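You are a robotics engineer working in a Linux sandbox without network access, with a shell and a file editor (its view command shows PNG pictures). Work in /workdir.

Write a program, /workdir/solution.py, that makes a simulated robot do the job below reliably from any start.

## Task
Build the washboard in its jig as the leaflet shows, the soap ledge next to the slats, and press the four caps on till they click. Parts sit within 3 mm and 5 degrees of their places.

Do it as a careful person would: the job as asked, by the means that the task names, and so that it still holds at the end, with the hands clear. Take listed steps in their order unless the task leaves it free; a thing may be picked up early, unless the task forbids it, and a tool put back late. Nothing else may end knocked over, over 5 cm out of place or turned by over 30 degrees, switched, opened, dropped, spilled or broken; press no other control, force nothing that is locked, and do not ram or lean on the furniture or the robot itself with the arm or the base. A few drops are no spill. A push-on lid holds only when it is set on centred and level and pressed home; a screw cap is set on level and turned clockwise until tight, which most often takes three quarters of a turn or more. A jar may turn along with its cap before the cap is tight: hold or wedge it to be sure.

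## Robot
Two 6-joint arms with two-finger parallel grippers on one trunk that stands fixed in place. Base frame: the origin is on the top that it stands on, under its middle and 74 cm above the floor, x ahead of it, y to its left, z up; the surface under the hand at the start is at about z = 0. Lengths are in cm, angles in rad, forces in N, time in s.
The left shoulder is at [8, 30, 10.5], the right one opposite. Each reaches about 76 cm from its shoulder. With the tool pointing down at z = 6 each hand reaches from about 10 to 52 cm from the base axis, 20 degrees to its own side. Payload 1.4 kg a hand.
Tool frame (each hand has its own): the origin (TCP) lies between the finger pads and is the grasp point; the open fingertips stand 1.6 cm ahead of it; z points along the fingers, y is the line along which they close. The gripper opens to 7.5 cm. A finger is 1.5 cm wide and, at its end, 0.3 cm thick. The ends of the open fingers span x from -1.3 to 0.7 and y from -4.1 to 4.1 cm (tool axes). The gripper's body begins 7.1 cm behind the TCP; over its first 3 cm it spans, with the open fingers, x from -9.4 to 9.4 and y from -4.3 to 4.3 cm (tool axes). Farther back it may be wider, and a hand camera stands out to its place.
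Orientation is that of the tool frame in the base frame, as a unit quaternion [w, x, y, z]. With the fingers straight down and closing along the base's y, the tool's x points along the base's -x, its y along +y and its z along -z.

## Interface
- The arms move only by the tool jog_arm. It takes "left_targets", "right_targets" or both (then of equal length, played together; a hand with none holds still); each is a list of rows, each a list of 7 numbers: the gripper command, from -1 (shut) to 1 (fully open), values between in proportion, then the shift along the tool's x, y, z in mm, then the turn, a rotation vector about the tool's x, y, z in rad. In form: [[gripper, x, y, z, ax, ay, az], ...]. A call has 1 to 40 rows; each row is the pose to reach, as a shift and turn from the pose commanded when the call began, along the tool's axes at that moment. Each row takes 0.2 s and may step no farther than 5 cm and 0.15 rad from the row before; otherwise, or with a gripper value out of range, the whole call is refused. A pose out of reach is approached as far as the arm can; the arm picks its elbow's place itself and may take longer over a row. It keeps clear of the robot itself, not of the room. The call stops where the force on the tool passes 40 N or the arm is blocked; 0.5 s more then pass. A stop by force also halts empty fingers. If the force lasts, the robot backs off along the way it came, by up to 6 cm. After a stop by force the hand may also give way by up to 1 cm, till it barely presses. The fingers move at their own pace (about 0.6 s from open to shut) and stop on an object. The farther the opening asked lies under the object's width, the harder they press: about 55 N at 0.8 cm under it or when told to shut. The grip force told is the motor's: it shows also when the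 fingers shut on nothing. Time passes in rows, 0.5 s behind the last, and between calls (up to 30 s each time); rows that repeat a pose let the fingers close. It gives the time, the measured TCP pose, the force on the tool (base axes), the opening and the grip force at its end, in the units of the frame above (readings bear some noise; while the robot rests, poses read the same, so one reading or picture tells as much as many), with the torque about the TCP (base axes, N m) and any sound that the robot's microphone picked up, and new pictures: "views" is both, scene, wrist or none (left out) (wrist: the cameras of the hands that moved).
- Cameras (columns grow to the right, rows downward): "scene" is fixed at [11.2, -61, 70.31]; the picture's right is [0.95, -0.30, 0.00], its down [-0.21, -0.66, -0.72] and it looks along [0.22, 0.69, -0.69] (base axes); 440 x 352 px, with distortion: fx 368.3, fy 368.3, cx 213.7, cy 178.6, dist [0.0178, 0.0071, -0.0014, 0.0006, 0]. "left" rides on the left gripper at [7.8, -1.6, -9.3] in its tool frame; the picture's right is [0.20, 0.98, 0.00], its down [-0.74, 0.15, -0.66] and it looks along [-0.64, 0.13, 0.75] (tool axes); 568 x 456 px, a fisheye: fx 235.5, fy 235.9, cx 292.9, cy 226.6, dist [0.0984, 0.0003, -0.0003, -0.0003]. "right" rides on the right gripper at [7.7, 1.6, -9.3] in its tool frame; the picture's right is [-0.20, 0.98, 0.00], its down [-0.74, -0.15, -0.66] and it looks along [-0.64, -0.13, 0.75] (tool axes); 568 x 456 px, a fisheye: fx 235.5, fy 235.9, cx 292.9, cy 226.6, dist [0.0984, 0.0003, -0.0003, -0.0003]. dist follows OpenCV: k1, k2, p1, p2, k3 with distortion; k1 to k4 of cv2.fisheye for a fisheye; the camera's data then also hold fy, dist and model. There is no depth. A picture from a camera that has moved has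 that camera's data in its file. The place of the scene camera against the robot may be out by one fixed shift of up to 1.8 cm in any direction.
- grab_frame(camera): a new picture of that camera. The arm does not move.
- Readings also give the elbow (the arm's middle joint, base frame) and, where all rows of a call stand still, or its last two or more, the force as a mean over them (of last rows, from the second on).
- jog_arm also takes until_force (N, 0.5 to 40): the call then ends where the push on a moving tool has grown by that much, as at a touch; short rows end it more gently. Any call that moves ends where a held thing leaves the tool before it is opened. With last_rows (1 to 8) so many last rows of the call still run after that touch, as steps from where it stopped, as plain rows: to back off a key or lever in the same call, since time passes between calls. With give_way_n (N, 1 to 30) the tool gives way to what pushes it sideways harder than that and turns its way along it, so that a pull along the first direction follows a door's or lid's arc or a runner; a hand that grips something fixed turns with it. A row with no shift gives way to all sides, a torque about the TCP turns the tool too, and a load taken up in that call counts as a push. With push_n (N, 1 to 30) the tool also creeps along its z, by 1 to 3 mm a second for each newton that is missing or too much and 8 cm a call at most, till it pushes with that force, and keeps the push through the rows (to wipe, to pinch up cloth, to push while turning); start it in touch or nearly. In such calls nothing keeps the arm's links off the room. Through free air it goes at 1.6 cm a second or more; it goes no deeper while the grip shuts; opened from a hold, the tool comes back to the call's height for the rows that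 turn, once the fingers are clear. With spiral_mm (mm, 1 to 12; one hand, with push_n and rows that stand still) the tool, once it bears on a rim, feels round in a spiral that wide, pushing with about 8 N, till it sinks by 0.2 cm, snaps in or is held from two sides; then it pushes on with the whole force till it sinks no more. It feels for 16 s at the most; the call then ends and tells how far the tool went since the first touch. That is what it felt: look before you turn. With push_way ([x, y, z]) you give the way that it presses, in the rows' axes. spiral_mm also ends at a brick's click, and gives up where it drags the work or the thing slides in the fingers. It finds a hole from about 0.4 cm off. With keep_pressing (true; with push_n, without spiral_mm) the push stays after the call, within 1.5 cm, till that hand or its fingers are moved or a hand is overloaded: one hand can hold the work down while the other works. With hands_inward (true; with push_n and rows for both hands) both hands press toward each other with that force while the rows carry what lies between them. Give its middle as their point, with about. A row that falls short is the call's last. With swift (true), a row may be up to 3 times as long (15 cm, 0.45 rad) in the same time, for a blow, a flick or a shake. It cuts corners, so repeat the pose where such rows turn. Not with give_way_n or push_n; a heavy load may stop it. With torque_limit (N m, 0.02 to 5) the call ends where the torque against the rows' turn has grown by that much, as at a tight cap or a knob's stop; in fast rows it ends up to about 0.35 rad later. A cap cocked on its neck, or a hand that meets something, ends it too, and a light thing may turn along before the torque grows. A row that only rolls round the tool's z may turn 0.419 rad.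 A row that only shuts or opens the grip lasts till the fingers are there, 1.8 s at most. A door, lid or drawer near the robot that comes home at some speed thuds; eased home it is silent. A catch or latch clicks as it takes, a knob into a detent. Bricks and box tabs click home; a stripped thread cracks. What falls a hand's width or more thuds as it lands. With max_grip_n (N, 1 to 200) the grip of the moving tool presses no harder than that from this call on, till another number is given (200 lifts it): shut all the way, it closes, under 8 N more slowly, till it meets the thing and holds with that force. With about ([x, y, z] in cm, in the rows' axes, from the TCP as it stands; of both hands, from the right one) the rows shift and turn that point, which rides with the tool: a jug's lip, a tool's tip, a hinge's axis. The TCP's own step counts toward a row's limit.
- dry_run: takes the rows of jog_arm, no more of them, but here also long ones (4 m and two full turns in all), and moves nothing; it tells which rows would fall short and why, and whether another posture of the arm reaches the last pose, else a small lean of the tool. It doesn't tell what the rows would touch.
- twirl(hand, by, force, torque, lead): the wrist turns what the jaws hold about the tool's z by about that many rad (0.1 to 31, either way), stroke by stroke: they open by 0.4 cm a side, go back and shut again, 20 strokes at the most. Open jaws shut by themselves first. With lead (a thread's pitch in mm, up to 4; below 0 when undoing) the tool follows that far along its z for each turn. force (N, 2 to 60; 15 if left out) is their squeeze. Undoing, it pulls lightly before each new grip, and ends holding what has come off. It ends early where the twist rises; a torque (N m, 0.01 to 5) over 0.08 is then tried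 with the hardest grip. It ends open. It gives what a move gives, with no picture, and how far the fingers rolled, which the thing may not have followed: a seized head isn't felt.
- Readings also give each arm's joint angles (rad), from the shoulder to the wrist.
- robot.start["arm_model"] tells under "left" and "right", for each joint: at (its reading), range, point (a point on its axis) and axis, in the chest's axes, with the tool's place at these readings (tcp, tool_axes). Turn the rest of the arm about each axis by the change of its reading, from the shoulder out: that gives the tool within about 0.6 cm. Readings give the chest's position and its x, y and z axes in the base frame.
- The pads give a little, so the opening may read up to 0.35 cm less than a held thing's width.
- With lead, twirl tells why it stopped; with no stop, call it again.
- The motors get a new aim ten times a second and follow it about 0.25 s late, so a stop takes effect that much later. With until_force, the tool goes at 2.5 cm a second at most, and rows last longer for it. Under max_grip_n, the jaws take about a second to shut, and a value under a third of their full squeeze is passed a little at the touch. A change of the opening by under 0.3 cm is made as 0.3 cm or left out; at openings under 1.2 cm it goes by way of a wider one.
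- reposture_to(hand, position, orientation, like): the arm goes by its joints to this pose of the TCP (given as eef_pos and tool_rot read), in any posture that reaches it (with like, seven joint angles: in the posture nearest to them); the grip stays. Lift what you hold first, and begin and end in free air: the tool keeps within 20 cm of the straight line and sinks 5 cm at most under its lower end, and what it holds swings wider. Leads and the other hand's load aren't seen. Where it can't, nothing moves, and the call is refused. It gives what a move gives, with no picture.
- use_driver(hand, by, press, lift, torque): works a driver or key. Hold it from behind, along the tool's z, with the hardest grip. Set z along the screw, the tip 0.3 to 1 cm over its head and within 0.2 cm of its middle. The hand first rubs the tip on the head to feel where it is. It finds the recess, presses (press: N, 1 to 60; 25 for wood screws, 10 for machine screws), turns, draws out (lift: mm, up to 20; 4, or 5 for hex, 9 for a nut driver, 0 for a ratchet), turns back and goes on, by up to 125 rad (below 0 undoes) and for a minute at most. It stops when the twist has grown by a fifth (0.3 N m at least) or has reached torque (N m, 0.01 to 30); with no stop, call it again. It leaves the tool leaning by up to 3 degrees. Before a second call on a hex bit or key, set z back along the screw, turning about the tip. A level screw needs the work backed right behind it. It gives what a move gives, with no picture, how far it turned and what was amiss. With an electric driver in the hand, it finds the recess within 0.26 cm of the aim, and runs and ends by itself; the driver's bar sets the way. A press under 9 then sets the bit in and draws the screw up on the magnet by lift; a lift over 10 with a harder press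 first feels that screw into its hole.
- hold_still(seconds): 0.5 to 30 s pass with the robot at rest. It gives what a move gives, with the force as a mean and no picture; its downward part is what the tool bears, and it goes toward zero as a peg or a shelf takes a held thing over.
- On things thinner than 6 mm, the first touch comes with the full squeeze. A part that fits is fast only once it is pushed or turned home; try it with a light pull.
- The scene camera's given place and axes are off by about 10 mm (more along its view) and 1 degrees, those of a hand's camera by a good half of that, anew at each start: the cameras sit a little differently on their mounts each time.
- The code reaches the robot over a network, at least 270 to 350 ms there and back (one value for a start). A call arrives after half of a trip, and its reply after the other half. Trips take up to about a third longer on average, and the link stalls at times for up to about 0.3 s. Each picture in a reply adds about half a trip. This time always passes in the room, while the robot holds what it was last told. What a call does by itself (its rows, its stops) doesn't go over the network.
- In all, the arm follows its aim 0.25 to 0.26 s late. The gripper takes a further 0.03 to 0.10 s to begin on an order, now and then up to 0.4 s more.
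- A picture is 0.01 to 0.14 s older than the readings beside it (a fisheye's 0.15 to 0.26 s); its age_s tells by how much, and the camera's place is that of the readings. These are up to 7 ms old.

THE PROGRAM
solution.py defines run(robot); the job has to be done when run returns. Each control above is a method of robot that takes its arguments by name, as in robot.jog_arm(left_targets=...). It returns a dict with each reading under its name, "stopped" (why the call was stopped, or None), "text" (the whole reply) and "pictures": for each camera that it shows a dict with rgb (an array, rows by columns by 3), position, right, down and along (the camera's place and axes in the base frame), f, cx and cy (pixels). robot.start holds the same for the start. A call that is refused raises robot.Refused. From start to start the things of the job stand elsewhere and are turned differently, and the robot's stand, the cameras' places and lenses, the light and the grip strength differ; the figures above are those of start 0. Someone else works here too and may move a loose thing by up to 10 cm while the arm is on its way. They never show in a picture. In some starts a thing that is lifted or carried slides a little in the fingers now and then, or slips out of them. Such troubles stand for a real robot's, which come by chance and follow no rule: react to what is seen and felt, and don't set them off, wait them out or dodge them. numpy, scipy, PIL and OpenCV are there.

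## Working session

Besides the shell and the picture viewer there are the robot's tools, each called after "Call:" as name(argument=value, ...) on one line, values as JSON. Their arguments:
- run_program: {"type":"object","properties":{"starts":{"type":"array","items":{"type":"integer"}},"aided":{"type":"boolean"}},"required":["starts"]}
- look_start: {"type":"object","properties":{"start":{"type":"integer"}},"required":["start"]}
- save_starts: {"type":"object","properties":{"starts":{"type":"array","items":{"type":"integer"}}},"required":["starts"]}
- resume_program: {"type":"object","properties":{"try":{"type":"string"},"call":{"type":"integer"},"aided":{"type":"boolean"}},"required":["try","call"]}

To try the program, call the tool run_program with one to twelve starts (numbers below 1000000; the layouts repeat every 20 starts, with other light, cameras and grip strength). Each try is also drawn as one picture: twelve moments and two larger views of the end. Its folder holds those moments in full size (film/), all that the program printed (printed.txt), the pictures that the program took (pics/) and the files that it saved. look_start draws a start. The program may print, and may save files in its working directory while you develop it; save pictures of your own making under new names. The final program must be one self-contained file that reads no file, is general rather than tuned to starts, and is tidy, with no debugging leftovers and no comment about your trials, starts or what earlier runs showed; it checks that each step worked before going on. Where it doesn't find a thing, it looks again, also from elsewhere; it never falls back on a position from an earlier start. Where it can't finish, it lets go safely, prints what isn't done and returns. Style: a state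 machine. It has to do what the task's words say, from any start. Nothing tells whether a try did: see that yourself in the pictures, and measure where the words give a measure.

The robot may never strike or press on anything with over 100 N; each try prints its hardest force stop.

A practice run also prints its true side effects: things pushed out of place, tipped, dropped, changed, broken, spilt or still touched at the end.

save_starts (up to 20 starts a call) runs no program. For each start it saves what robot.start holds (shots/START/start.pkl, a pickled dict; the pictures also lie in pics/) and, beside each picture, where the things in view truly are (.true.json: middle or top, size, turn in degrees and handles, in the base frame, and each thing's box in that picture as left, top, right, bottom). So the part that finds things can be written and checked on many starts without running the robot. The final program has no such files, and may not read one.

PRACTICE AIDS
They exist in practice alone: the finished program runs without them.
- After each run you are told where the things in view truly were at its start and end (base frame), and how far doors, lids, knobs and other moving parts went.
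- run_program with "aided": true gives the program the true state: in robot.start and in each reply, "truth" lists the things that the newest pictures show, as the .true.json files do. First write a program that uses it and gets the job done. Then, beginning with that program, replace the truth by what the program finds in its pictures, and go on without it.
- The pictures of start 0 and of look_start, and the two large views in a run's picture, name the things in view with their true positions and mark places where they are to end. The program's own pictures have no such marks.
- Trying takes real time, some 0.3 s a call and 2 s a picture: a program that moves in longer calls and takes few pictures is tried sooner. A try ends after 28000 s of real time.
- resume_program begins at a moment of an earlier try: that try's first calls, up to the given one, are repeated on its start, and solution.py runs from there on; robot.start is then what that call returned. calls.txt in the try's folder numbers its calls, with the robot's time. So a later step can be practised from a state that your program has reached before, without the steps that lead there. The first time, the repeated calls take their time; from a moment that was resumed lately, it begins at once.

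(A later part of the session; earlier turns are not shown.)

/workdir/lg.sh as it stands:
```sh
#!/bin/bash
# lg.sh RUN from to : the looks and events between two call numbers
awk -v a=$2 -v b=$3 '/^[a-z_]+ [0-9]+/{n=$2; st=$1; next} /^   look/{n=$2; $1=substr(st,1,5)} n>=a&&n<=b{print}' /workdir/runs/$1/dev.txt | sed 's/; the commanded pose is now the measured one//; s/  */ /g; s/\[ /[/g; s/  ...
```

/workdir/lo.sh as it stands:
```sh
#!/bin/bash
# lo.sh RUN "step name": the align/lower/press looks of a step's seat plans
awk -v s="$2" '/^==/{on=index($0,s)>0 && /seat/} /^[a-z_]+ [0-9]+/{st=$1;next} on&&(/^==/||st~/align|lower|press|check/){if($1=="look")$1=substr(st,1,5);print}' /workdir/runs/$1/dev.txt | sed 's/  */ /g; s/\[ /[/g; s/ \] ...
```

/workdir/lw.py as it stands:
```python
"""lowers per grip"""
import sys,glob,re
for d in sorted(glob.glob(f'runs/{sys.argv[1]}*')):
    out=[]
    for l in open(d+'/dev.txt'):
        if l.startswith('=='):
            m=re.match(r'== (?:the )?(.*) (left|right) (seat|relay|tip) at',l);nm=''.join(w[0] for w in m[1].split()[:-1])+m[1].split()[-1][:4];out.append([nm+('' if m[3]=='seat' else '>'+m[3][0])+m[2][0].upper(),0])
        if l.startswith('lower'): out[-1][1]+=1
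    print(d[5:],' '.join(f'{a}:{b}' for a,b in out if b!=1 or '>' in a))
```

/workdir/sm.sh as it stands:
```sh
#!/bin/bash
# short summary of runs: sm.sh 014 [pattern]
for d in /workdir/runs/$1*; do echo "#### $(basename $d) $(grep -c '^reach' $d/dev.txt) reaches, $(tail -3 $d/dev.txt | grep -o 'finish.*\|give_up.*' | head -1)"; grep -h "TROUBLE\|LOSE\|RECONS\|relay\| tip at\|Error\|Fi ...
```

Call:
run_program(starts=[52,79,58,51,53,54,56,60,62,63,65,66])

```text
start 52: the program ran to its end; ended at 1200 s after 409 calls; force stops 0; side effects: none; picture: runs/039_start52/film.png
truly, at the start (base frame, cm): notched stile middle [29.2, 31.3, 3.3], turned -87.0 degrees; cover strip middle [37.0, 36.2, 2.1], turned -86.0 degrees; notched stile middle [38.0, 20.7, 3.3], turned -86.0 degrees; cover strip middle [37.7, 25.8, 2.1], turned -86.0 degrees; ribbed slat middle [26.2, -20.0, 2.4], turned -90.0 degrees; ribbed slat middle [30.6, -20.0, 2.4], turned -90.0 degrees; ribbed slat middle [35.0, -20.0, 2.4], turned -90.0 degrees; ribbed slat middle [39.4, -20.0, 2.4], turned -90.0 degrees; ribbed slat middle [43.8, -20.0, 2.4], turned -90.0 degrees; name board middle [50.1, -20.0, 2.4], turned -90.0 degrees; stud cap middle [27.8, -32.8, 1.6], turned 90.0 degrees; stud cap middle [32.8, -32.8, 1.6], turned 90.0 degrees; stud cap middle [37.8, -32.8, 1.6], turned 90.0 degrees; stud cap middle [42.8, -32.8, 1.6], turned 90.0 degrees; stile board middle [37.5, 28.4, 0.8], turned -86.0 degrees; slat board middle [38.8, -23.0, 0.8], turned -90.0 degrees
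truly, at the end (base frame, cm): notched stile middle [38.6, 10.3, 3.5], turned -90.0 degrees; cover strip middle [39.8, 10.3, 3.9], turned -90.0 degrees; notched stile middle [38.6, -4.3, 3.5], turned -90.0 degrees; cover strip middle [39.8, -4.3, 3.9], turned -90.0 degrees; ribbed slat middle [30.9, 3.0, 3.4], turned -90.0 degrees; ribbed slat middle [33.9, 3.0, 3.4], turned -90.0 degrees; ribbed slat middle [42.8, 3.0, 3.4], turned -90.0 degrees; ribbed slat middle [39.9, 3.0, 3.4], turned -90.0 degrees; ribbed slat middle [36.9, 3.0, 3.4], turned -90.0 degrees; name board middle [47.3, 3.0, 3.4], turned -90.0 degrees; stud cap middle [51.4, 10.3, 5.1], turned 92.0 degrees; stud cap middle [28.2, -4.3, 5.1], turned 91.0 degrees; stud cap middle [51.4, -4.3, 5.1], turned 93.0 degrees; stud cap middle [28.2, 10.3, 5.1], turned 90.0 degrees; stile board middle [37.5, 28.4, 0.8], turned -86.0 degrees; slat board middle [38.8, -23.0, 0.8], turned -90.0 degrees

start 79: the program ran to its end; ended at 1333 s after 438 calls; force stops 0; side effects: none; picture: runs/039_start79/film.png
truly, at the start (base frame, cm): notched stile middle [36.1, 28.1, 3.3], turned -83.0 degrees; cover strip middle [35.5, 33.2, 2.1], turned -83.0 degrees; notched stile middle [37.4, 17.7, 3.3], turned -83.0 degrees; cover strip middle [36.8, 22.9, 2.1], turned -83.0 degrees; ribbed slat middle [26.2, -25.0, 2.4], turned -90.0 degrees; ribbed slat middle [30.6, -25.0, 2.4], turned -90.0 degrees; ribbed slat middle [35.0, -25.0, 2.4], turned -90.0 degrees; ribbed slat middle [39.4, -25.0, 2.4], turned -90.0 degrees; ribbed slat middle [43.8, -25.0, 2.4], turned -90.0 degrees; name board middle [50.1, -25.0, 2.4], turned -90.0 degrees; stud cap middle [27.8, -37.8, 1.6],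 turned 90.0 degrees; stud cap middle [32.8, -37.8, 1.6], turned 90.0 degrees; stud cap middle [37.8, -37.8, 1.6], turned 90.0 degrees; stud cap middle [47.2, -40.8, 0.9], turned -10.0 degrees; slat board middle [38.8, -28.0, 0.8], turned -90.0 degrees; stile board middle [36.4, 25.5, 0.8], turned -83.0 degrees
truly, at the end (base frame, cm): notched stile middle [38.5, 5.3, 3.5], turned -90.0 degrees; cover strip middle [39.7, 5.3, 3.9], turned -90.0 degrees; notched stile middle [38.6, -9.3, 3.5], turned -90.0 degrees; cover strip middle [39.8, -9.4, 3.9], turned -90.0 degrees; ribbed slat middle [30.9, -2.0, 3.4], turned -90.0 degrees; ribbed slat middle [33.8, -2.0, 3.4], turned -90.0 degrees; ribbed slat middle [42.8, -2.0, 3.4], turned -90.0 degrees; ribbed slat middle [39.9, -2.0, 3.4], turned -90.0 degrees; ribbed slat middle [36.9, -2.0, 3.4], turned -90.0 degrees; name board middle [47.3, -2.0, 3.4], turned -90.0 degrees; stud cap middle [51.3, 5.3, 5.1], turned 89.0 degrees; stud cap middle [51.4, -9.3, 5.1], turned 91.0 degrees; stud cap middle [28.1, 5.3, 5.1], turned 90.0 degrees; stud cap middle [28.2, -9.3, 5.1], turned 108.0 degrees; slat board middle [38.8, -28.0, 0.8], turned -90.0 degrees; stile board middle [36.4, 25.5, 0.8], turned -83.0 degrees

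start 58: the program ran to its end; ended at 1174 s after 394 calls; force stops 0; side effects: none; picture: runs/039_start58/film.png
truly, at the start (base frame, cm): notched stile middle [27.3, 32.5, 3.3], turned -88.0 degrees; cover strip middle [27.1, 37.7, 2.1], turned -88.0 degrees; notched stile middle [27.6, 22.2, 3.3], turned -88.0 degrees; cover strip middle [27.4, 27.4, 2.1], turned -88.0 degrees; ribbed slat middle [16.2, -20.0, 2.4], turned -90.0 degrees; ribbed slat middle [20.6, -20.0, 2.4], turned -90.0 degrees; ribbed slat middle [25.0, -20.0, 2.4], turned -90.0 degrees; ribbed slat middle [29.4, -20.0, 2.4], turned -90.0 degrees; ribbed slat middle [33.8, -20.0, 2.4], turned -90.0 degrees; name board middle [40.1, -20.0, 2.4], turned -90.0 degrees; stud cap middle [17.8, -32.8, 1.6], turned 90.0 degrees; stud cap middle [22.8, -32.8, 1.6], turned 90.0 degrees; stud cap middle [27.8, -32.8, 1.6], turned 90.0 degrees; stud cap middle [31.9, -32.0, 1.6], turned -95.0 degrees; stile board middle [27.4, 29.9, 0.8], turned -88.0 degrees; slat board middle [28.8, -23.0, 0.8], turned -90.0 degrees
truly, at the end (base frame, cm): notched stile middle [28.5, 10.3, 3.5], turned -90.0 degrees; cover strip middle [29.6, -4.4, 3.9], turned 90.0 degrees; notched stile middle [28.5, -4.3, 3.5], turned -90.0 degrees; cover strip middle [29.6, 10.3, 3.9], turned -90.0 degrees; ribbed slat middle [23.8, 3.1, 3.4], turned -90.0 degrees; ribbed slat middle [20.8, 3.1, 3.4], turned -90.0 degrees; ribbed slat middle [26.8, 3.1, 3.4], turned -90.0 degrees; ribbed slat middle [29.8, 3.1, 3.4], turned -90.0 degrees; ribbed slat middle [32.8, 3.1, 3.4], turned -90.0 degrees; name board middle [37.3, 3.0, 3.4], turned -90.0 degrees; stud cap middle [41.3, -4.3, 5.1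], turned 75.0 degrees; stud cap middle [41.3, 10.3, 5.1], turned 74.0 degrees; stile board middle [27.4, 29.9, 0.8], turned -88.0 degrees; slat board middle [28.8, -23.0, 0.8], turned -90.0 degrees; teal t-shirt middle [22.2, -59.9, 3.5], its own corners (two of the hem, then the upper outer ends) [[24.7, -65.9, 0.1], [19.9, -60.8, 0.1], [23.3, -49.3, 0.1], [26.1, -57.5, 0.1]], the middle of its top edge [24.3, -58.3, 7.7], 17% lying open; washboard jig middle [28.5, 3.0, 1.3], turned -90.0 degrees

start 51: the program ran to its end; ended at 1103 s after 377 calls; force stops 0; side effects: none; picture: runs/039_start51/film.png
truly, at the start (base frame, cm): notched stile middle [37.7, 34.3, 3.3], turned -89.0 degrees; cover strip middle [37.6, 39.5, 2.1], turned -89.0 degrees; notched stile middle [38.0, 23.9, 3.3], turned -89.0 degrees; cover strip middle [37.9, 29.1, 2.1], turned -89.0 degrees; ribbed slat middle [25.6, -14.5, 2.4], turned -92.0 degrees; ribbed slat middle [30.0, -14.6, 2.4], turned -92.0 degrees; ribbed slat middle [34.4, -14.8, 2.4], turned -92.0 degrees; ribbed slat middle [38.8, -14.9, 2.4], turned -92.0 degrees; ribbed slat middle [43.2, -15.0, 2.4], turned -92.0 degrees; name board middle [49.5, -15.2, 2.4], turned -92.0 degrees; stud cap middle [26.9, -27.4, 1.6], turned 88.0 degrees; stud cap middle [31.9, -27.5, 1.6], turned 88.0 degrees; stud cap middle [36.9, -27.6, 1.6], turned 88.0 degrees; stud cap middle [46.1, -26.3, 1.6], turned -102.0 degrees; stile board middle [37.8, 31.7, 0.8], turned -89.0 degrees; slat board middle [38.1, -17.9, 0.8], turned -92.0 degrees
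truly, at the end (base frame, cm): notched stile middle [38.5, 15.3, 3.5], turned -90.0 degrees; cover strip middle [39.8, 0.6, 3.9], turned -90.0 degrees; notched stile middle [38.5, 0.7, 3.5], turned -90.0 degrees; cover strip middle [39.8, 15.3, 3.9], turned -90.0 degrees; ribbed slat middle [42.8, 8.0, 3.4], turned -90.0 degrees; ribbed slat middle [39.8, 8.0, 3.4], turned -90.0 degrees; ribbed slat middle [36.9, 8.0, 3.4], turned -90.0 degrees; ribbed slat middle [33.8, 8.0, 3.4], turned -90.0 degrees; ribbed slat middle [30.8, 8.0, 3.4], turned -90.0 degrees; name board middle [47.3, 8.0, 3.4], turned -90.0 degrees; stud cap middle [51.3, 15.3, 5.1], turned 87.0 degrees; stud cap middle [28.1, 0.7, 5.1], turned 92.0 degrees; stud cap middle [51.3, 0.7, 5.1], turned 71.0 degrees; stud cap middle [28.1, 15.3, 5.1], turned -101.0 degrees; stile board middle [37.8, 31.7, 0.8], turned -89.0 degrees; teal t-shirt middle [32.2, -54.9, 3.5], its own corners (two of the hem, then the upper outer ends) [[34.7, -60.9, 0.1], [29.9, -55.8, 0.1], [33.3, -44.3, 0.1], [36.1, -52.5, 0.1]], the middle of its top edge [34.3, -53.3, 7.7], 17% lying open

start 53: the program ran to its end; ended at 1152 s after 389 calls; force stops 0; side effects: none; picture: runs/039_start53/film.png
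truly, at the start (base frame, cm): notched stile middle [37.9, 27.7, 3.3], turned -95.0 degrees; cover strip middle [38.3, 32.9, 2.1], turned -95.0 degrees; notched stile middle [37.0, 17.3, 3.3], turned -95.0 degrees; cover strip middle [37.5, 22.5, 2.1], turned -95.0 degrees; ribbed slat middle [26.2, -25.0, 2.4], turned -90.0 degrees; ribbed slat middle [30.6, -25.0, 2.4], turned -90.0 degrees; ribbed slat middle [35.0, -25.0, 2.4], turned -90.0 degrees; ribbed slat middle [39.4, -25.0, 2.4], turned -90.0 degrees; ribbed slat middle [43.8, -25.0, 2.4], turned -90.0 degrees; name board middle [50.1, -25.0, 2.4], turned -90.0 degrees; stud cap middle [27.8, -37.8, 1.6], turned 90.0 degrees; stud cap middle [32.8, -37.8, 1.6], turned 90.0 degrees; stud cap middle [38.8, -36.5, 1.6], turned -22.0 degrees; stud cap middle [42.5, -35.8, 1.6], turned -173.0 degrees; slat board middle [38.8, -28.0, 0.8], turned -90.0 degrees; stile board middle [37.7, 25.1, 0.8], turned -95.0 degrees
truly, at the end (base frame, cm): notched stile middle [38.6, 5.3, 3.5], turned -90.0 degrees; cover strip middle [39.7, -9.3, 3.9], turned -90.0 degrees; notched stile middle [38.5, -9.3, 3.5], turned -90.0 degrees; cover strip middle [39.8, 5.3, 3.9], turned -90.0 degrees; ribbed slat middle [30.8, -2.0, 3.4], turned -90.0 degrees; ribbed slat middle [33.8, -2.0, 3.4], turned -90.0 degrees; ribbed slat middle [42.8, -2.0, 3.4], turned -90.0 degrees; ribbed slat middle [39.8, -2.0, 3.4], turned -90.0 degrees; ribbed slat middle [36.8, -2.0, 3.4], turned -90.0 degrees; name board middle [47.3, -2.0, 3.4], turned -90.0 degrees; stud cap middle [51.4, 5.3, 5.1], turned 88.0 degrees; stud cap middle [28.1, -9.2, 5.1], turned 91.0 degrees; stud cap middle [51.3, -9.3, 5.1], turned -175.0 degrees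; slat board middle [38.8, -28.0, 0.8], turned -90.0 degrees; stile board middle [37.7, 25.1, 0.8], turned -95.0 degrees; teal t-shirt middle [32.2, -64.9, 3.5], its own corners (two of the hem, then the upper outer ends) [[34.7, -70.9, 0.1], [29.9, -65.8, 0.1], [33.3, -54.3, 0.1], [36.1, -62.5, 0.1]], the middle of its top edge [34.3, -63.3, 7.7], 17% lying open

start 54: the program ran to its end; ended at 1222 s after 414 calls; force stops 0; side effects: none; picture: runs/039_start54/film.png
truly, at the start (base frame, cm): notched stile middle [37.7, 23.7, 3.3], turned -91.0 degrees; cover strip middle [37.9, 28.9, 2.1], turned -91.0 degrees; notched stile middle [37.4, 13.3, 3.3], turned -91.0 degrees; cover strip middle [37.6, 18.5, 2.1], turned -91.0 degrees; ribbed slat middle [26.2, -30.0, 2.4], turned -90.0 degrees; ribbed slat middle [30.6, -30.0, 2.4], turned -90.0 degrees; ribbed slat middle [35.0, -30.0, 2.4], turned -90.0 degrees; ribbed slat middle [39.4, -30.0, 2.4], turned -90.0 degrees; ribbed slat middle [43.8, -30.0, 2.4], turned -90.0 degrees; name board middle [50.1, -30.0, 2.4], turned -90.0 degrees; stud cap middle [26.8, -42.1, 1.6], turned -126.0 degrees; stud cap middle [32.8, -42.8, 1.6], turned 90.0 degrees; stud cap middle [37.8, -42.8, 1.6], turned 90.0 degrees; stud cap middle [47.3, -42.3, 1.6], turned 16.0 degrees; slat board middle [38.8, -33.0, 0.8], turned -90.0 degrees; stile board middle [37.7, 21.1, 0.8], turned -91.0 degrees
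truly, at the end (base frame, cm): notched stile middle [38.5, 0.3, 3.5], turned -90.0 degrees; cover strip middle [39.8, 0.3, 3.9], turned -90.0 degrees; notched stile middle [38.5, -14.3, 3.5], turned -90.0 degrees; cover strip middle [39.7, -14.4, 3.9], turned -90.0 degrees; ribbed slat middle [30.8, -6.9, 3.4], turned -90.0 degrees; ribbed slat middle [36.8, -6.9, 3.4], turned -90.0 degrees; ribbed slat middle [42.8, -6.9, 3.4], turned -90.0 degrees; ribbed slat middle [39.8, -6.9, 3.4], turned -90.0 degrees; ribbed slat middle [33.8, -6.9, 3.4], turned -90.0 degrees; name board middle [47.3, -7.0, 3.4], turned -90.0 degrees; stud cap middle [28.1, -14.3, 5.1], turned -125.0 degrees; stud cap middle [28.1, 0.3, 5.1], turned 92.0 degrees; stud cap middle [51.3, -14.3, 5.1], turned 90.0 degrees; stud cap middle [51.3, 0.3, 5.1], turned 15.0 degrees; slat board middle [38.8, -33.0, 0.8], turned -90.0 degrees; stile board middle [37.7, 21.1, 0.8], turned -91.0 degrees

start 56: the program ran to its end; ended at 1960 s after 589 calls; force stops 0; side effects: none; picture: runs/039_start56/film.png
truly, at the start (base frame, cm): notched stile middle [31.9, 27.2, 3.3], turned -92.0 degrees; cover strip middle [32.1, 32.4, 2.1], turned -92.0 degrees; notched stile middle [28.7, 16.7, 3.3], turned 85.0 degrees; cover strip middle [31.7, 22.0, 2.1], turned -92.0 degrees; ribbed slat middle [21.2, -25.0, 2.4], turned -90.0 degrees; ribbed slat middle [25.6, -25.0, 2.4], turned -90.0 degrees; ribbed slat middle [30.0, -25.0, 2.4], turned -90.0 degrees; ribbed slat middle [34.4, -25.0, 2.4], turned -90.0 degrees; ribbed slat middle [38.8, -25.0, 2.4], turned -90.0 degrees; name board middle [45.1, -25.0, 2.4], turned -90.0 degrees; stud cap middle [22.8, -37.8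, 1.6], turned 90.0 degrees; stud cap middle [27.8, -37.8, 1.6], turned 90.0 degrees; stud cap middle [32.8, -37.8, 1.6], turned 90.0 degrees; stud cap middle [36.5, -37.6, 1.6], turned -18.0 degrees; slat board middle [33.8, -28.0, 0.8], turned -90.0 degrees; stile board middle [31.8, 24.6, 0.8], turned -92.0 degrees
truly, at the end (base frame, cm): notched stile middle [33.5, -9.3, 3.8], turned -90.0 degrees; cover strip middle [35.1, -11.7, 3.7], turned -66.0 degrees; notched stile middle [33.5, 5.4, 3.5], turned -90.0 degrees; cover strip middle [44.3, 40.2, 0.5], turned -89.0 degrees; ribbed slat middle [25.8, -1.8, 3.7], turned -90.0 degrees; ribbed slat middle [28.8, -1.8, 3.7], turned -90.0 degrees; ribbed slat middle [31.8, -1.8, 3.7], turned -90.0 degrees; ribbed slat middle [37.8, -1.8, 3.7], turned -90.0 degrees; ribbed slat middle [34.8, -1.8, 3.7], turned -90.0 degrees; name board middle [42.2, -1.8, 3.7], turned -90.0 degrees; stud cap middle [22.8, -37.8, 1.6], turned 90.0 degrees; stud cap middle [27.8, -37.8, 1.6], turned 90.0 degrees; stud cap middle [32.8, -37.8, 1.6], turned 90.0 degrees; stud cap middle [36.5, -37.6, 1.6], turned -18.0 degrees; slat board middle [33.8, -28.0, 0.8], turned -90.0 degrees; stile board middle [31.8, 24.6, 0.8], turned -92.0 degrees

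start 60: the program ran to its end; ended at 1178 s after 405 calls; force stops 0; side effects: none; picture: runs/039_start60/film.png
truly, at the start (base frame, cm): notched stile middle [33.6, 33.1, 3.3], turned -87.0 degrees; cover strip middle [38.1, 37.3, 2.1], turned -88.0 degrees; notched stile middle [38.7, 21.7, 3.3], turned -88.0 degrees; cover strip middle [38.5, 26.9, 2.1], turned -88.0 degrees; ribbed slat middle [26.2, -20.0, 2.4], turned -90.0 degrees; ribbed slat middle [30.6, -20.0, 2.4], turned -90.0 degrees; ribbed slat middle [35.0, -20.0, 2.4], turned -90.0 degrees; ribbed slat middle [39.4, -20.0, 2.4], turned -90.0 degrees; ribbed slat middle [43.8, -20.0, 2.4], turned -90.0 degrees; name board middle [50.1, -20.0, 2.4], turned -90.0 degrees; stud cap middle [27.8, -32.8, 1.6], turned 90.0 degrees; stud cap middle [32.8, -32.8, 1.6], turned 90.0 degrees; stud cap middle [41.0, -33.9, 1.6], turned 92.0 degrees; stud cap middle [44.9, -32.8, 1.6], turned 86.0 degrees; stile board middle [38.4, 29.5, 0.8], turned -88.0 degrees; slat board middle [38.8, -23.0, 0.8], turned -90.0 degrees
truly, at the end (base frame, cm): notched stile middle [38.5, 10.3, 3.5], turned -90.0 degrees; cover strip middle [39.8, -4.4, 3.9], turned -90.0 degrees; notched stile middle [38.5, -4.3, 3.5], turned -90.0 degrees; cover strip middle [39.7, 10.3, 3.9], turned -90.0 degrees; ribbed slat middle [30.8, 3.0, 3.4], turned -90.0 degrees; ribbed slat middle [33.9, 3.0, 3.4], turned -90.0 degrees; ribbed slat middle [42.8, 3.0, 3.4], turned -90.0 degrees; ribbed slat middle [39.8, 3.0, 3.4], turned -90.0 degrees; ribbed slat middle [36.9, 3.0, 3.4], turned -90.0 degrees; name board middle [47.3, 3.0, 3.4], turned -90.0 degrees; stud cap middle [51.3, 10.3, 5.1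], turned 89.0 degrees; stud cap middle [28.1, -4.3, 5.1], turned 88.0 degrees; stud cap middle [28.1, 10.3, 5.1], turned 92.0 degrees; stud cap middle [51.3, -4.3, 5.1], turned 86.0 degrees; stile board middle [38.4, 29.5, 0.8], turned -88.0 degrees; slat board middle [38.8, -23.0, 0.8], turned -90.0 degrees

start 62: the program ran to its end; ended at 1287 s after 424 calls; force stops 0; side effects: none; picture: runs/039_start62/film.png
truly, at the start (base frame, cm): notched stile middle [27.5, 23.7, 3.3], turned 86.0 degrees; cover strip middle [36.9, 28.7, 2.1], turned -90.0 degrees; notched stile middle [36.9, 13.1, 3.3], turned -90.0 degrees; cover strip middle [36.9, 18.3, 2.1], turned -90.0 degrees; ribbed slat middle [26.2, -30.0, 2.4], turned -90.0 degrees; ribbed slat middle [30.6, -30.0, 2.4], turned -90.0 degrees; ribbed slat middle [35.0, -30.0, 2.4], turned -90.0 degrees; ribbed slat middle [39.4, -30.0, 2.4], turned -90.0 degrees; ribbed slat middle [43.8, -30.0, 2.4], turned -90.0 degrees; name board middle [50.1, -30.0, 2.4], turned -90.0 degrees; stud cap middle [27.8, -42.8, 1.6], turned 90.0 degrees; stud cap middle [32.8, -42.8, 1.6], turned 90.0 degrees; stud cap middle [37.8, -42.8, 1.6], turned 90.0 degrees; stud cap middle [42.8, -42.8, 1.6], turned 90.0 degrees; slat board middle [38.8, -33.0, 0.8], turned -90.0 degrees; stile board middle [36.9, 20.9, 0.8], turned -90.0 degrees
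truly, at the end (base frame, cm): notched stile middle [38.5, 0.3, 3.5], turned -90.0 degrees; cover strip middle [39.7, 0.3, 3.9], turned -90.0 degrees; notched stile middle [38.5, -14.3, 3.5], turned -90.0 degrees; cover strip middle [39.8, -14.3, 3.9], turned -90.0 degrees; ribbed slat middle [30.8, -6.9, 3.4], turned -90.0 degrees; ribbed slat middle [33.8, -6.9, 3.4], turned -90.0 degrees; ribbed slat middle [42.8, -6.9, 3.4], turned -90.0 degrees; ribbed slat middle [39.8, -6.9, 3.4], turned -90.0 degrees; ribbed slat middle [36.8, -6.9, 3.4], turned -90.0 degrees; name board middle [47.3, -6.9, 3.4], turned -90.0 degrees; stud cap middle [28.1, -14.3, 5.1], turned 87.0 degrees; stud cap middle [51.3, -14.3, 5.1], turned 90.0 degrees; stud cap middle [28.1, 0.3, 5.1], turned 89.0 degrees; stud cap middle [51.3, 0.4, 5.1], turned 88.0 degrees; slat board middle [38.8, -33.0, 0.8], turned -90.0 degrees; stile board middle [36.9, 20.9, 0.8], turned -90.0 degrees

start 63: the program ran to its end; ended at 1100 s after 376 calls; force stops 0; side effects: none; picture: runs/039_start63/film.png
truly, at the start (base frame, cm): notched stile middle [35.5, 28.6, 3.3], turned -88.0 degrees; cover strip middle [35.4, 33.8, 2.1], turned -88.0 degrees; notched stile middle [35.9, 18.2, 3.3], turned -88.0 degrees; cover strip middle [35.7, 23.4, 2.1], turned -88.0 degrees; ribbed slat middle [25.8, -24.8, 2.4], turned -91.0 degrees; ribbed slat middle [30.2, -24.8, 2.4], turned -91.0 degrees; ribbed slat middle [34.6, -24.9, 2.4], turned -91.0 degrees; ribbed slat middle [39.0, -25.0, 2.4], turned -91.0 degrees; ribbed slat middle [43.4, -25.0, 2.4], turned -91.0 degrees; name board middle [49.7, -25.1, 2.4], turned -91.0 degrees; stud cap middle [28.4, -36.3,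 1.6], turned -147.0 degrees; stud cap middle [32.2, -37.7, 1.6], turned 89.0 degrees; stud cap middle [37.2, -37.7, 1.6], turned 89.0 degrees; stud cap middle [44.4, -38.9, 1.6], turned 22.0 degrees; slat board middle [38.4, -28.0, 0.8], turned -91.0 degrees; stile board middle [35.6, 26.0, 0.8], turned -88.0 degrees
truly, at the end (base frame, cm): notched stile middle [38.6, 5.3, 3.5], turned -90.0 degrees; cover strip middle [39.8, 5.3, 3.9], turned -90.0 degrees; notched stile middle [38.5, -9.3, 3.5], turned -90.0 degrees; cover strip middle [39.7, -9.3, 3.9], turned -90.0 degrees; ribbed slat middle [30.9, -2.0, 3.4], turned -90.0 degrees; ribbed slat middle [42.8, -2.0, 3.4], turned -90.0 degrees; ribbed slat middle [39.8, -2.0, 3.4], turned -90.0 degrees; ribbed slat middle [36.9, -2.0, 3.4], turned -90.0 degrees; ribbed slat middle [33.9, -2.0, 3.4], turned -90.0 degrees; name board middle [47.3, -1.9, 3.4], turned -90.0 degrees; stud cap middle [51.4, 5.3, 5.1], turned -147.0 degrees; stud cap middle [28.1, -9.3, 5.1], turned 88.0 degrees; stud cap middle [28.2, 5.3, 5.1], turned 88.0 degrees; stud cap middle [51.3, -9.3, 5.1], turned 23.0 degrees; stile board middle [35.6, 26.0, 0.8], turned -88.0 degrees; slat board middle [38.4, -28.0, 0.8], turned -91.0 degrees

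start 65: the program ran to its end; ended at 1173 s after 394 calls; force stops 0; side effects: none; picture: runs/039_start65/film.png
truly, at the start (base frame, cm): notched stile middle [36.3, 21.2, 3.3], turned -79.0 degrees; cover strip middle [35.3, 26.3, 2.1], turned -79.0 degrees; notched stile middle [38.2, 11.0, 3.3], turned -79.0 degrees; cover strip middle [37.2, 16.1, 2.1], turned -79.0 degrees; ribbed slat middle [25.8, -29.1, 2.4], turned -92.0 degrees; ribbed slat middle [30.2, -29.3, 2.4], turned -92.0 degrees; ribbed slat middle [34.6, -29.4, 2.4], turned -92.0 degrees; ribbed slat middle [39.0, -29.5, 2.4], turned -92.0 degrees; ribbed slat middle [43.4, -29.6, 2.4], turned -92.0 degrees; name board middle [49.7, -29.8, 2.4], turned -92.0 degrees; stud cap middle [27.1, -42.0, 1.6], turned 88.0 degrees; stud cap middle [32.8, -40.7, 1.6], turned 51.0 degrees; stud cap middle [37.1, -42.2, 1.6], turned 88.0 degrees; stud cap middle [46.8, -42.6, 1.6], turned -101.0 degrees; slat board middle [38.3, -32.5, 0.8], turned -92.0 degrees; stile board middle [36.7, 18.7, 0.8], turned -79.0 degrees
truly, at the end (base frame, cm): notched stile middle [38.5, 0.3, 3.5], turned -90.0 degrees; cover strip middle [39.7, 0.3, 3.9], turned -90.0 degrees; notched stile middle [38.5, -14.3, 3.5], turned -90.0 degrees; cover strip middle [39.7, -14.4, 3.9], turned -90.0 degrees; ribbed slat middle [30.8, -7.0, 3.4], turned -90.0 degrees; ribbed slat middle [33.8, -7.0, 3.4], turned -90.0 degrees; ribbed slat middle [42.8, -7.0, 3.4], turned -90.0 degrees; ribbed slat middle [39.7, -7.0, 3.4], turned -90.0 degrees; ribbed slat middle [36.8, -7.0, 3.4], turned -90.0 degrees; name board middle [47.2, -7.0, 3.4], turned -90.0 degrees; stud cap middle [28.1, -14.3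, 5.1], turned 88.0 degrees; stud cap middle [28.1, 0.3, 5.1], turned 51.0 degrees; stud cap middle [51.3, 0.3, 5.1], turned -101.0 degrees; slat board middle [38.3, -32.5, 0.8], turned -91.0 degrees; stile board middle [36.7, 18.7, 0.8], turned -79.0 degrees; washboard jig middle [38.5, -7.0, 1.3], turned -90.0 degrees

start 66: the program ran to its end; ended at 1515 s after 501 calls; force stops 0; side effects: none; picture: runs/039_start66/film.png
truly, at the start (base frame, cm): notched stile middle [30.4, 26.0, 3.3], turned -86.0 degrees; cover strip middle [30.0, 31.2, 2.1], turned -86.0 degrees; notched stile middle [31.1, 15.7, 3.3], turned -86.0 degrees; cover strip middle [30.8, 20.9, 2.1], turned -86.0 degrees; ribbed slat middle [21.2, -25.0, 2.4], turned -90.0 degrees; ribbed slat middle [25.6, -25.0, 2.4], turned -90.0 degrees; ribbed slat middle [30.0, -25.0, 2.4], turned -90.0 degrees; ribbed slat middle [34.4, -25.0, 2.4], turned -90.0 degrees; ribbed slat middle [38.8, -25.0, 2.4], turned -90.0 degrees; name board middle [45.1, -25.0, 2.4], turned -90.0 degrees; stud cap middle [21.1, -36.6, 1.6], turned -89.0 degrees; stud cap middle [27.8, -37.8, 1.6], turned 90.0 degrees; stud cap middle [32.8, -37.8, 1.6], turned 90.0 degrees; stud cap middle [40.9, -37.2, 1.6], turned -115.0 degrees; slat board middle [33.8, -28.0, 0.8], turned -90.0 degrees; stile board middle [30.6, 23.4, 0.8], turned -86.0 degrees
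truly, at the end (base frame, cm): notched stile middle [33.5, 5.3, 3.5], turned -90.0 degrees; cover strip middle [34.6, -9.4, 3.9], turned -90.0 degrees; notched stile middle [33.5, -9.3, 3.5], turned -90.0 degrees; cover strip middle [34.7, 5.4, 3.9], turned -90.0 degrees; ribbed slat middle [25.8, -2.0, 3.4], turned -90.0 degrees; ribbed slat middle [28.8, -2.0, 3.4], turned -90.0 degrees; ribbed slat middle [31.8, -2.0, 3.4], turned -90.0 degrees; ribbed slat middle [37.8, -2.0, 3.4], turned -90.0 degrees; ribbed slat middle [34.8, -2.0, 3.4], turned -90.0 degrees; name board middle [42.3, -2.0, 3.4], turned -90.0 degrees; stud cap middle [23.1, -9.3, 5.1], turned -93.0 degrees; stud cap middle [46.3, -9.3, 5.1], turned 88.0 degrees; stud cap middle [23.1, 5.3, 5.1], turned 89.0 degrees; stud cap middle [46.3, 5.3, 5.1], turned -115.0 degrees; slat board middle [33.8, -28.0, 0.8], turned -90.0 degrees; stile board middle [30.6, 23.4, 0.8], turned -86.0 degrees
```

```bash
cd /workdir; W=120 ./sm.sh 039 30 | grep -v "built\|RECONS"; python lw.py 039
```

```text
#### 039_start51 15 reaches, finish 376 cpu 137
1 == the far left cap right relay at [ 26.5 -27.5 1.6 -0.1 -0. 1.3] cost 0.8 grip [ 0.1 -0. 1.2 0. 0. 0. ] t
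#### 039_start52 15 reaches, finish 408 cpu 155
1 == the far left cap right relay at [ 28.2 -32.6 1.5 -0. -0. 0.3] cost 0.9 grip [ 0.1 -0. 1.2 -0. 0. -1
#### 039_start53 15 reaches, finish 388 cpu 146
1 == the far left cap right relay at [ 26.9 -38. 1.5 -0. 0. -0.1] cost 0.9 grip [ 0.1 -0. 1.2 -0. 0. 0. ] t
#### 039_start54 16 reaches, finish 413 cpu 160
1 == the right strip left relay at [37.7 18.7 1.6 0.6 0. -1.6] cost 0.6 grip [-4.1 -0. 1.9 -0. -8. 0. ] t 648.5
1 == the right strip left relay at [33.1 6.9 -0.1 -0.4 -0.1 -0.9] cost 1.7 grip [-4.1 0. 1.9 0. -8. -0. ] t 708.5
#### 039_start56 16 reaches, give_up 588 
1 == the left stile left relay at [ 28.9 15.9 1.6 -0.1 0.1 174.6] cost 1.5 grip [ 5.7 0. 1.9 0. 0. 180. 
2 TROUBLE the right strip, lower: the part does not go in
1 == the right strip left relay at [32.7 31.4 1.5 0.2 0.1 -2.5] cost 1.5 grip [-4.1 0. 1.9 -0. -8. 0. ] t 1118.5
2 TROUBLE the right strip, lower: the part does not go in
1 TROUBLE the right strip, check: the part does not sit
1 TROUBLE the right strip, lower: the part does not go in
1 TROUBLE Not done: the right strip, the left strip, the far left cap, the near left cap, the far right cap, the near r
#### 039_start58 16 reaches, finish 393 cpu 148
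1 == the right strip left relay at [28. 37.8 1.5 0.2 0. 1.3] cost 2.8 grip [-3.6 0. 1.9 0. 10. 0. ] t 619.9
1 == the near right cap right relay at [ 18.1 -32.9 1.5 -0.1 0.2 0.1] cost 2.5 grip [ 0.3 0.3 1.3 -0. 10. 45. ]
#### 039_start60 16 reaches, finish 404 cpu 157
1 == the far left cap right relay at [ 26.9 -32.6 1.4 -0. 0.1 -0.2] cost 0.9 grip [ 0.1 0. 1.2 -0. -0. -0. ] t
1 == the far left cap left relay at [20. -4. 0.5 -0.1 -0. -0.4] cost 1.6 grip [ -0.1 0.1 1.3 0. -8. -30. ] t 
#### 039_start62 16 reaches, finish 423 cpu 167
1 == the left stile left relay at [ 28.7 23.2 1.6 -0.4 -0. 174.5] cost 1.8 grip [ 2.9 0. 1.9 -0. -8. 180. 
1 == the right strip left relay at [38.1 17.6 1.6 0.4 0. -1.4] cost 0.6 grip [-4.1 0. 1.9 -0. -8. -0. ] t 702.1
#### 039_start63 15 reaches, finish 375 cpu 142
1 == the far left cap right relay at [ 29.1 -36.7 1.5 -0.1 0.3 -0.4] cost 0.9 grip [ 0.1 0. 1.2 0. -0. -0. ] t
#### 039_start65 15 reaches, finish 393 cpu 142
1 == the left strip left relay at [34.5 26.1 1.5 -0. 0.1 10.6] cost 0.7 grip [-3.9 -0. 1.8 0. 0. -0. ] t 696.1
#### 039_start66 18 reaches, finish 500 cpu 177
1 TROUBLE slat 4, carry: stopped in row 13 (right hand): the held thing left the tool
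1 LOSE slat [ 26.9 -12.1 6.1 -0.5 -0. -91.1] n160 s0.71
1 TROUBLE the right strip, carry: stopped in row 6 (left hand): the held thing left the tool
1 LOSE strip [30.9 20.6 2.7 0.9 0.4 2.8] n228 s0.71
1 == the right strip left relay at [30.5 30.9 1.6 -0.2 0.1 3. ] cost 0.9 grip [-3.9 0. 1.8 0. 0. -0. ] t 727.8
1 TROUBLE the left strip, lower: the part does not go in
#### 039_start79 16 reaches, finish 437 cpu 163
1 == the far left cap right relay at [ 27.7 -38. 1.5 0. 0. 0.1] cost 1.0 grip [ 0.1 -0.1 1.2 -0. 0. -4
1 == the near right cap right tip at [ 47.2 -41.1 0.9 0.6 89.8 -90.1] cost 4.2 grip [ -1.2 0. 0.4 0. -74.8 -
1 LOSE cap [ 33.1 -21.9 1.7 -0. 29.4 89.7] n43 s0.44
039_start51 flcap>rR:1
039_start52 nboarR:2 s5R:2 flcap>rR:1
039_start53 flcap>rR:1 frcapR:3
039_start54 s2R:2 rstri>rL:1 rstri>rL:1
039_start56 lstil>rL:1 rstriL:7 rstriL:7 rstri>rL:1 rstriR:7 rstriR:7 rstriR:7
039_start58 nboarR:2 rstri>rL:1 nrcap>rR:1
039_start60 flcap>rR:1 flcap>rL:1
039_start62 lstil>rL:1 rstri>rL:1 flcapR:2 nlcapR:3
039_start63 flcap>rR:1
039_start65 nboarR:2 lstri>rL:1 flcapR:2
039_start66 s2R:2 s4R:0 rstriL:0 rstri>rL:1 lstriL:7 flcapR:4
039_start79 s2R:2 s5R:3 flcap>rR:1 nlcapR:3 nrcap>tR:1
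```

```bash
cd /workdir; W=125 ./lg.sh 039_start56 20 125
```

```text
reach 20 l stile n381 s.65 off [.18 .08 2.02 .02 -.05 -.39] j233 s.70
reach 22 l stile n349 s.63 off [-0. .01 -.02 .12 .13 -.06] j188 s.71
carry 25 l stile n309 s.60 off [-1.9 36.41 .94 .05 .83 -1.59] G [-0. 0. .01 -.01 .15 .05] j206 s.72
carry 27 l stile n320 s.63 off [-.31 .1 1. .55 2.34 -.44] G [-.05 -0. -.61 .02 1.95 -.07] j529 s.71
align 29 l stile n326 s.60 off [-.12 .02 .89 .3 3.07 -.08] G [-.1 -0. -.94 .05 4.82 -.07] j616 s.72
lower 32 l stile n299 s.64 off [.06 -.04 .06 .2 -.02 .01] G [-.1 -0. -.94 .05 4.82 -.07] j607 s.72
check 36 l stile n326 s.67 off [.04 -.02 .08 -.18 -.13 .12] j550 s.73
== the left stile left relay at [28.9 15.9 1.6 -.1 .1 174.6] cost 1.5 grip [5.7 0. 1.9 0. 0. 180.] t 118.0
exami 38 l stile n310 s.66 off [.16 .23 3.92 .33 .75 .36] j293 s.64
reach 40 l stile n377 s.68 off [.16 .08 2.22 -.23 .27 .08] j313 s.65
reach 42 l stile n359 s.66 off [0. -.01 -.01 .04 .09 .05] j332 s.64
carry 45 l stile n308 s.64 off [10.76 7.93 1.13 .37 -.64 131.76] G [.01 .01 .01 0. -.16 -.07] j325 s.66
carry 48 l stile n289 s.60 off [.1 .14 1.6 .05 .43 -.06] G [.01 .01 .01 0. -.16 -.07] j399 s.59
align 50 l stile n291 s.61 off [.06 .02 .63 -.13 -.19 0.] G [.01 .01 .01 0. -.16 -.07] j384 s.61
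lower 52 l stile n287 s.60 off [.02 -.22 .09 -.8 .15 -.29] G [.01 .01 .01 0. -.16 -.07] j388 s.59
check 56 l stile n344 s.64 off [.03 -.2 .05 -.01 .38 -.19] j461 s.66
== the left stile right seat at [26.2 2.9 1.8 -0. .4 41.7] cost .9 grip [-6.3 0. 1.9 0. -8. -0.] t 189.1
exami 60 r stile n371 s.67 off [.23 .42 3.83 -.21 -.77 -.25] j536 s.68
reach 62 r stile n402 s.65 off [-.07 -.05 1.84 -.04 -.7 .14] j585 s.66
reach 64 r stile n409 s.63 off [-.12 .06 .02 .04 -.26 -.11] j583 s.64
reach 66 r stile n429 s.65 off [.12 -.15 .04 .17 .17 .04] j575 s.65
carry 69 r stile n387 s.62 off [-7.67 -1.84 .96 -.23 .44 41.91] G [-.11 -.04 -.05 -.1 .02 -.33] j593 s.65
carry 71 r stile n414 s.58 off [-0. -.04 2.32 -.04 -.08 -.05] G [-.11 -.04 -.05 -.1 .02 -.33] j364 s.75
align 73 r stile n413 s.58 off [.06 -.16 1.02 -.14 .12 .02] G [-.11 -.04 -.05 -.1 .02 -.33] j358 s.74
align 75 r stile n413 s.59 off [.07 .02 1.17 -.05 .02 .04] G [-.11 -.04 -.05 -.1 .02 -.33] j375 s.75
lower 78 r stile n381 s.61 off [.03 -.03 .04 .41 .05 -.18] G [-.11 -.04 -.05 -.1 .02 -.33] j309 s.73
check 82 r stile n334 s.69 off [.01 -.03 .04 -.06 -.19 .03] j402 s.73
inspe 84 r
== the name board right seat at [44.8 -26. 1.6 -0. -.2 -90.9] cost .9 grip [1.8 -2. 2.7 0. -16. 180.] t 271.4
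exami 87 r name board n336 s.70 off [1.09 -.37 4. .76 .05 -.13] j235 s.74
 RECONSIDER name board [44.8 -26. 1.6 2.4 .2 -90.6] n335 s.77
reach 89 r name board n397 s.69 off [.52 -.21 2.08 -.34 .04 .18] j181 s.72
reach 91 r name board n369 s.69 off [-.01 -.16 .03 -.1 .1 -.03] j155 s.72
reach 93 r name board n368 s.68 off [.02 -.15 .02 .22 -.12 .25] j156 s.72
carry 96 r name board n361 s.69 off [22.92 2.48 .11 .21 -.15 -.03] G [.02 -.01 .03 .24 -.01 -.36] j141 s.73
carry 98 r name board n357 s.64 off [.38 -.19 2.03 -.25 -.48 -.45] G [.02 -.01 .03 .24 -.01 -.36] j330 s.75
align 100 r name board n355 s.62 off [.2 -.28 .93 -.56 -.6 .11] G [.02 -.01 .03 .24 -.01 -.36] j357 s.73
align 102 r name board n352 s.61 off [.18 .01 1.12 -.13 -.42 -.11] G [.02 -.01 .03 .24 -.01 -.36] j342 s.76
lower 105 r name board n349 s.61 off [-.06 .01 0. .4 -.37 -.32] G [.02 -.01 .03 .24 -.01 -.36] j352 s.72
check 109 r name board n316 s.64 off [-.06 -.04 -.03 .76 -.02 .52] j254 s.78
== slat 1 right seat at [34.1 -25.8 1.6 .9 -0. -91.] cost .7 grip [1.6 -0. 2.7 0. -8. 180.] t 344.3
exami 111 r slat n109 s.76 off [.87 -.01 4.28 -.17 .3 .21] j142 s.77
reach 113 r slat n152 s.60 off [.35 .05 2.24 -.34 .02 .18] j138 s.76
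reach 115 r slat n181 s.62 off [.06 .01 .12 -.22 .05 -0.] j102 s.74
carry 118 r slat n166 s.66 off [22.97 -3.42 .33 .49 -.23 -.25] G [.04 -0. -.12 -.08 -.22 .06] j114 s.74
carry 120 r slat n117 s.59 off [-.08 -.12 2.28 .06 -.02 -.13] G [.04 -0. -.12 -.08 -.22 .06] j290 s.75
align 122 r slat n104 s.55 off [.1 -.11 1.14 -.22 -.14 .2] G [.04 -0. -.12 -.08 -.22 .06] j307 s.69
lower 125 r slat n135 s.60 off [.02 -.01 -.11 .44 -.17 -.1] G [.04 -0. -.12 -.08 -.22 .06] j297 s.73
```

```bash
cd /workdir; ./lo.sh 039_start56 "right strip" | cut -c1-128 | head -42
```

```text
== the right strip left seat at [32.2 21.2 1.6 .5 .1 -2.8] cost 2.1 grip [-1.6 -0. 2. -0. -24. -0.] t 649.0
align 228 l strip n106 s.74 off [-.06 .09 2.01 .2 .05 -.03] G [.07 -.01 -.05 -.07 .03 -.08] j83 s.80
lower 232 l strip n107 s.70 off [.17 -.35 1.87 -1.36 -.07 -.33] G [.02 0. -.06 -.04 1.31 -.07] j78 s.81
align 234 l strip n106 s.74 off [.04 -.04 2.04 .08 .14 .12] G [.02 0. -.06 -.04 1.31 -.07] j81 s.80
lower 238 l strip n103 s.70 off [.38 -.29 1.86 -1.36 -.07 -.17] G [.01 .01 -.08 -.03 2.98 -.09] j79 s.80
align 240 l strip n104 s.76 off [.09 .11 2.05 .06 -.03 .27] G [.01 .01 -.08 -.03 2.98 -.09] j79 s.79
align 242 l strip n105 s.76 off [.06 -.02 2.17 .09 .03 .06] G [.01 .01 -.08 -.03 2.98 -.09] j82 s.80
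lower 246 l strip n105 s.73 off [.38 -.41 1.85 -1.03 -.08 -.27] G [-.02 .01 -.09 .05 4.73 -.06] j78 s.78
align 248 l strip n106 s.75 off [-.11 .09 2.17 .28 .03 -.01] G [-.02 .01 -.09 .05 4.73 -.06] j78 s.79
lower 252 l strip n105 s.73 off [.22 -.42 1.86 -1.43 0. -.03] G [-.05 0. -.08 .04 6.37 .02] j77 s.80
align 254 l strip n102 s.75 off [-.09 -.02 1.92 .16 .19 -.02] G [-.05 0. -.08 .04 6.37 .02] j78 s.81
lower 258 l strip n130 s.67 off [.59 -.32 1.84 -1.23 -.14 -.1] G [-.08 0. -.11 .25 7.9 -.11] j75 s.79
align 260 l strip n125 s.68 off [.09 .06 2.22 .06 -.17 -.06] G [-.08 0. -.11 .25 7.9 -.11] j79 s.81
lower 264 l strip n137 s.67 off [.55 -.35 1.83 -.98 -.17 .07] G [-.11 .01 -.12 .42 9.82 -.09] j76 s.76
 TROUBLE the right strip, lower: the part does not go in
align 270 l strip n125 s.73 off [-.05 .09 .62 .13 .06 .18] G [-.11 .01 -.12 .42 9.82 -.09] j171 s.57
lower 272 l strip n118 s.78 off [.12 -.14 .04 -.12 -.13 .12] G [-.13 -0. -.1 .49 9.99 .02] j171 s.56
check 276 l strip n110 s.81 off [.11 -.13 -.04 -.11 .16 .05] j144 s.67
== the right strip left seat at [35.1 14.9 1.5 -.1 .2 -.8] cost 1.7 grip [-4.6 0. 2. -0. -24. 0.] t 877.6
align 291 l strip n147 s.73 off [-.16 -.07 2.16 .08 .07 -.27] G [-.07 .01 -.13 .04 -.01 .15] j121 s.68
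align 293 l strip n147 s.74 off [.09 .01 2.11 .14 -.03 -.07] G [-.07 .01 -.13 .04 -.01 .15] j113 s.69
lower 297 l strip n146 s.76 off [.24 -.38 1.79 -1.31 -.1 -.23] G [-.1 0. -.19 .12 1.06 -.02] j101 s.66
align 299 l strip n145 s.78 off [.02 .09 1.97 .32 .06 -.34] G [-.1 0. -.19 .12 1.06 -.02] j114 s.69
align 301 l strip n142 s.75 off [-.11 -.08 2.04 .18 .1 .13] G [-.1 0. -.19 .12 1.06 -.02] j113 s.68
lower 305 l strip n145 s.77 off [.19 -.08 1.77 -.97 -.1 .17] G [-.11 0. -.26 .18 2.22 -.05] j101 s.68
align 307 l strip n143 s.76 off [.06 .09 2.24 .04 -.08 .03] G [-.11 0. -.26 .18 2.22 -.05] j110 s.65
lower 311 l strip n143 s.76 off [.53 -.31 1.78 -1.35 -.13 .11] G [-.14 -0. -.35 .21 3.87 -.11] j91 s.68
align 313 l strip n141 s.79 off [-.07 .08 2.1 .23 .02 -.12] G [-.14 -0. -.35 .21 3.87 -.11] j108 s.64
lower 317 l strip n141 s.77 off [.21 -.12 1.75 -.92 -.09 .39] G [-.15 0. -.41 .2 4.78 -.03] j103 s.64
align 319 l strip n139 s.77 off [.19 .13 2.14 0. -.01 -.15] G [-.15 0. -.41 .2 4.78 -.03] j97 s.61
align 321 l strip n139 s.78 off [-.03 -.2 2.16 -.1 -.01 -.04] G [-.15 0. -.41 .2 4.78 -.03] j103 s.65
lower 325 l strip n138 s.77 off [.27 -.27 1.74 -.95 -0. .02] G [-.19 0. -.5 .19 6.28 -.08] j102 s.62
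align 327 l strip n133 s.77 off [.01 -.05 2. .21 .15 .02] G [-.19 0. -.5 .19 6.28 -.08] j102 s.68
lower 331 l strip n137 s.77 off [.07 .01 1.66 -.43 .11 -.02] G [-.21 .01 -.55 .28 7.41 -0.] j101 s.65
 TROUBLE the right strip, lower: the part does not go in
align 338 l strip n138 s.80 off [-.11 -.07 .74 -.03 -.04 .17] G [-.2 .01 -.55 .28 7.41 -0.] j0 s.00
lower 340 l strip n117 s.82 off [.01 .1 -.06 .07 -.15 .17] G [-.2 .01 -.55 .28 7.41 -0.] j0 s.00
check 344 l strip n190 s.77 off [-.01 .11 -.08 .01 .24 .16] j0 s.00
== the right strip right seat at [16.9 11. 0. -.2 .3 -1.3] cost 1.3 grip [-4.6 0. 2. 0. -24. -0.] t 1173.8
align 381 r strip n219 s.62 off [-.07 .01 2.16 .19 .13 -.32] G [-.04 -0. -.13 -.01 .11 -.65] j26 s.65
lower 385 r strip n228 s.63 off [.01 .18 1.69 .99 .74 .38] G [-.09 .04 -.23 .19 1.97 -.35] j96 s.44
align 387 r strip n243 s.64 off [-.04 -.02 2.18 .18 -.05 -.22] G [-.09 .04 -.23 .19 1.97 -.35] j30 s.56
```

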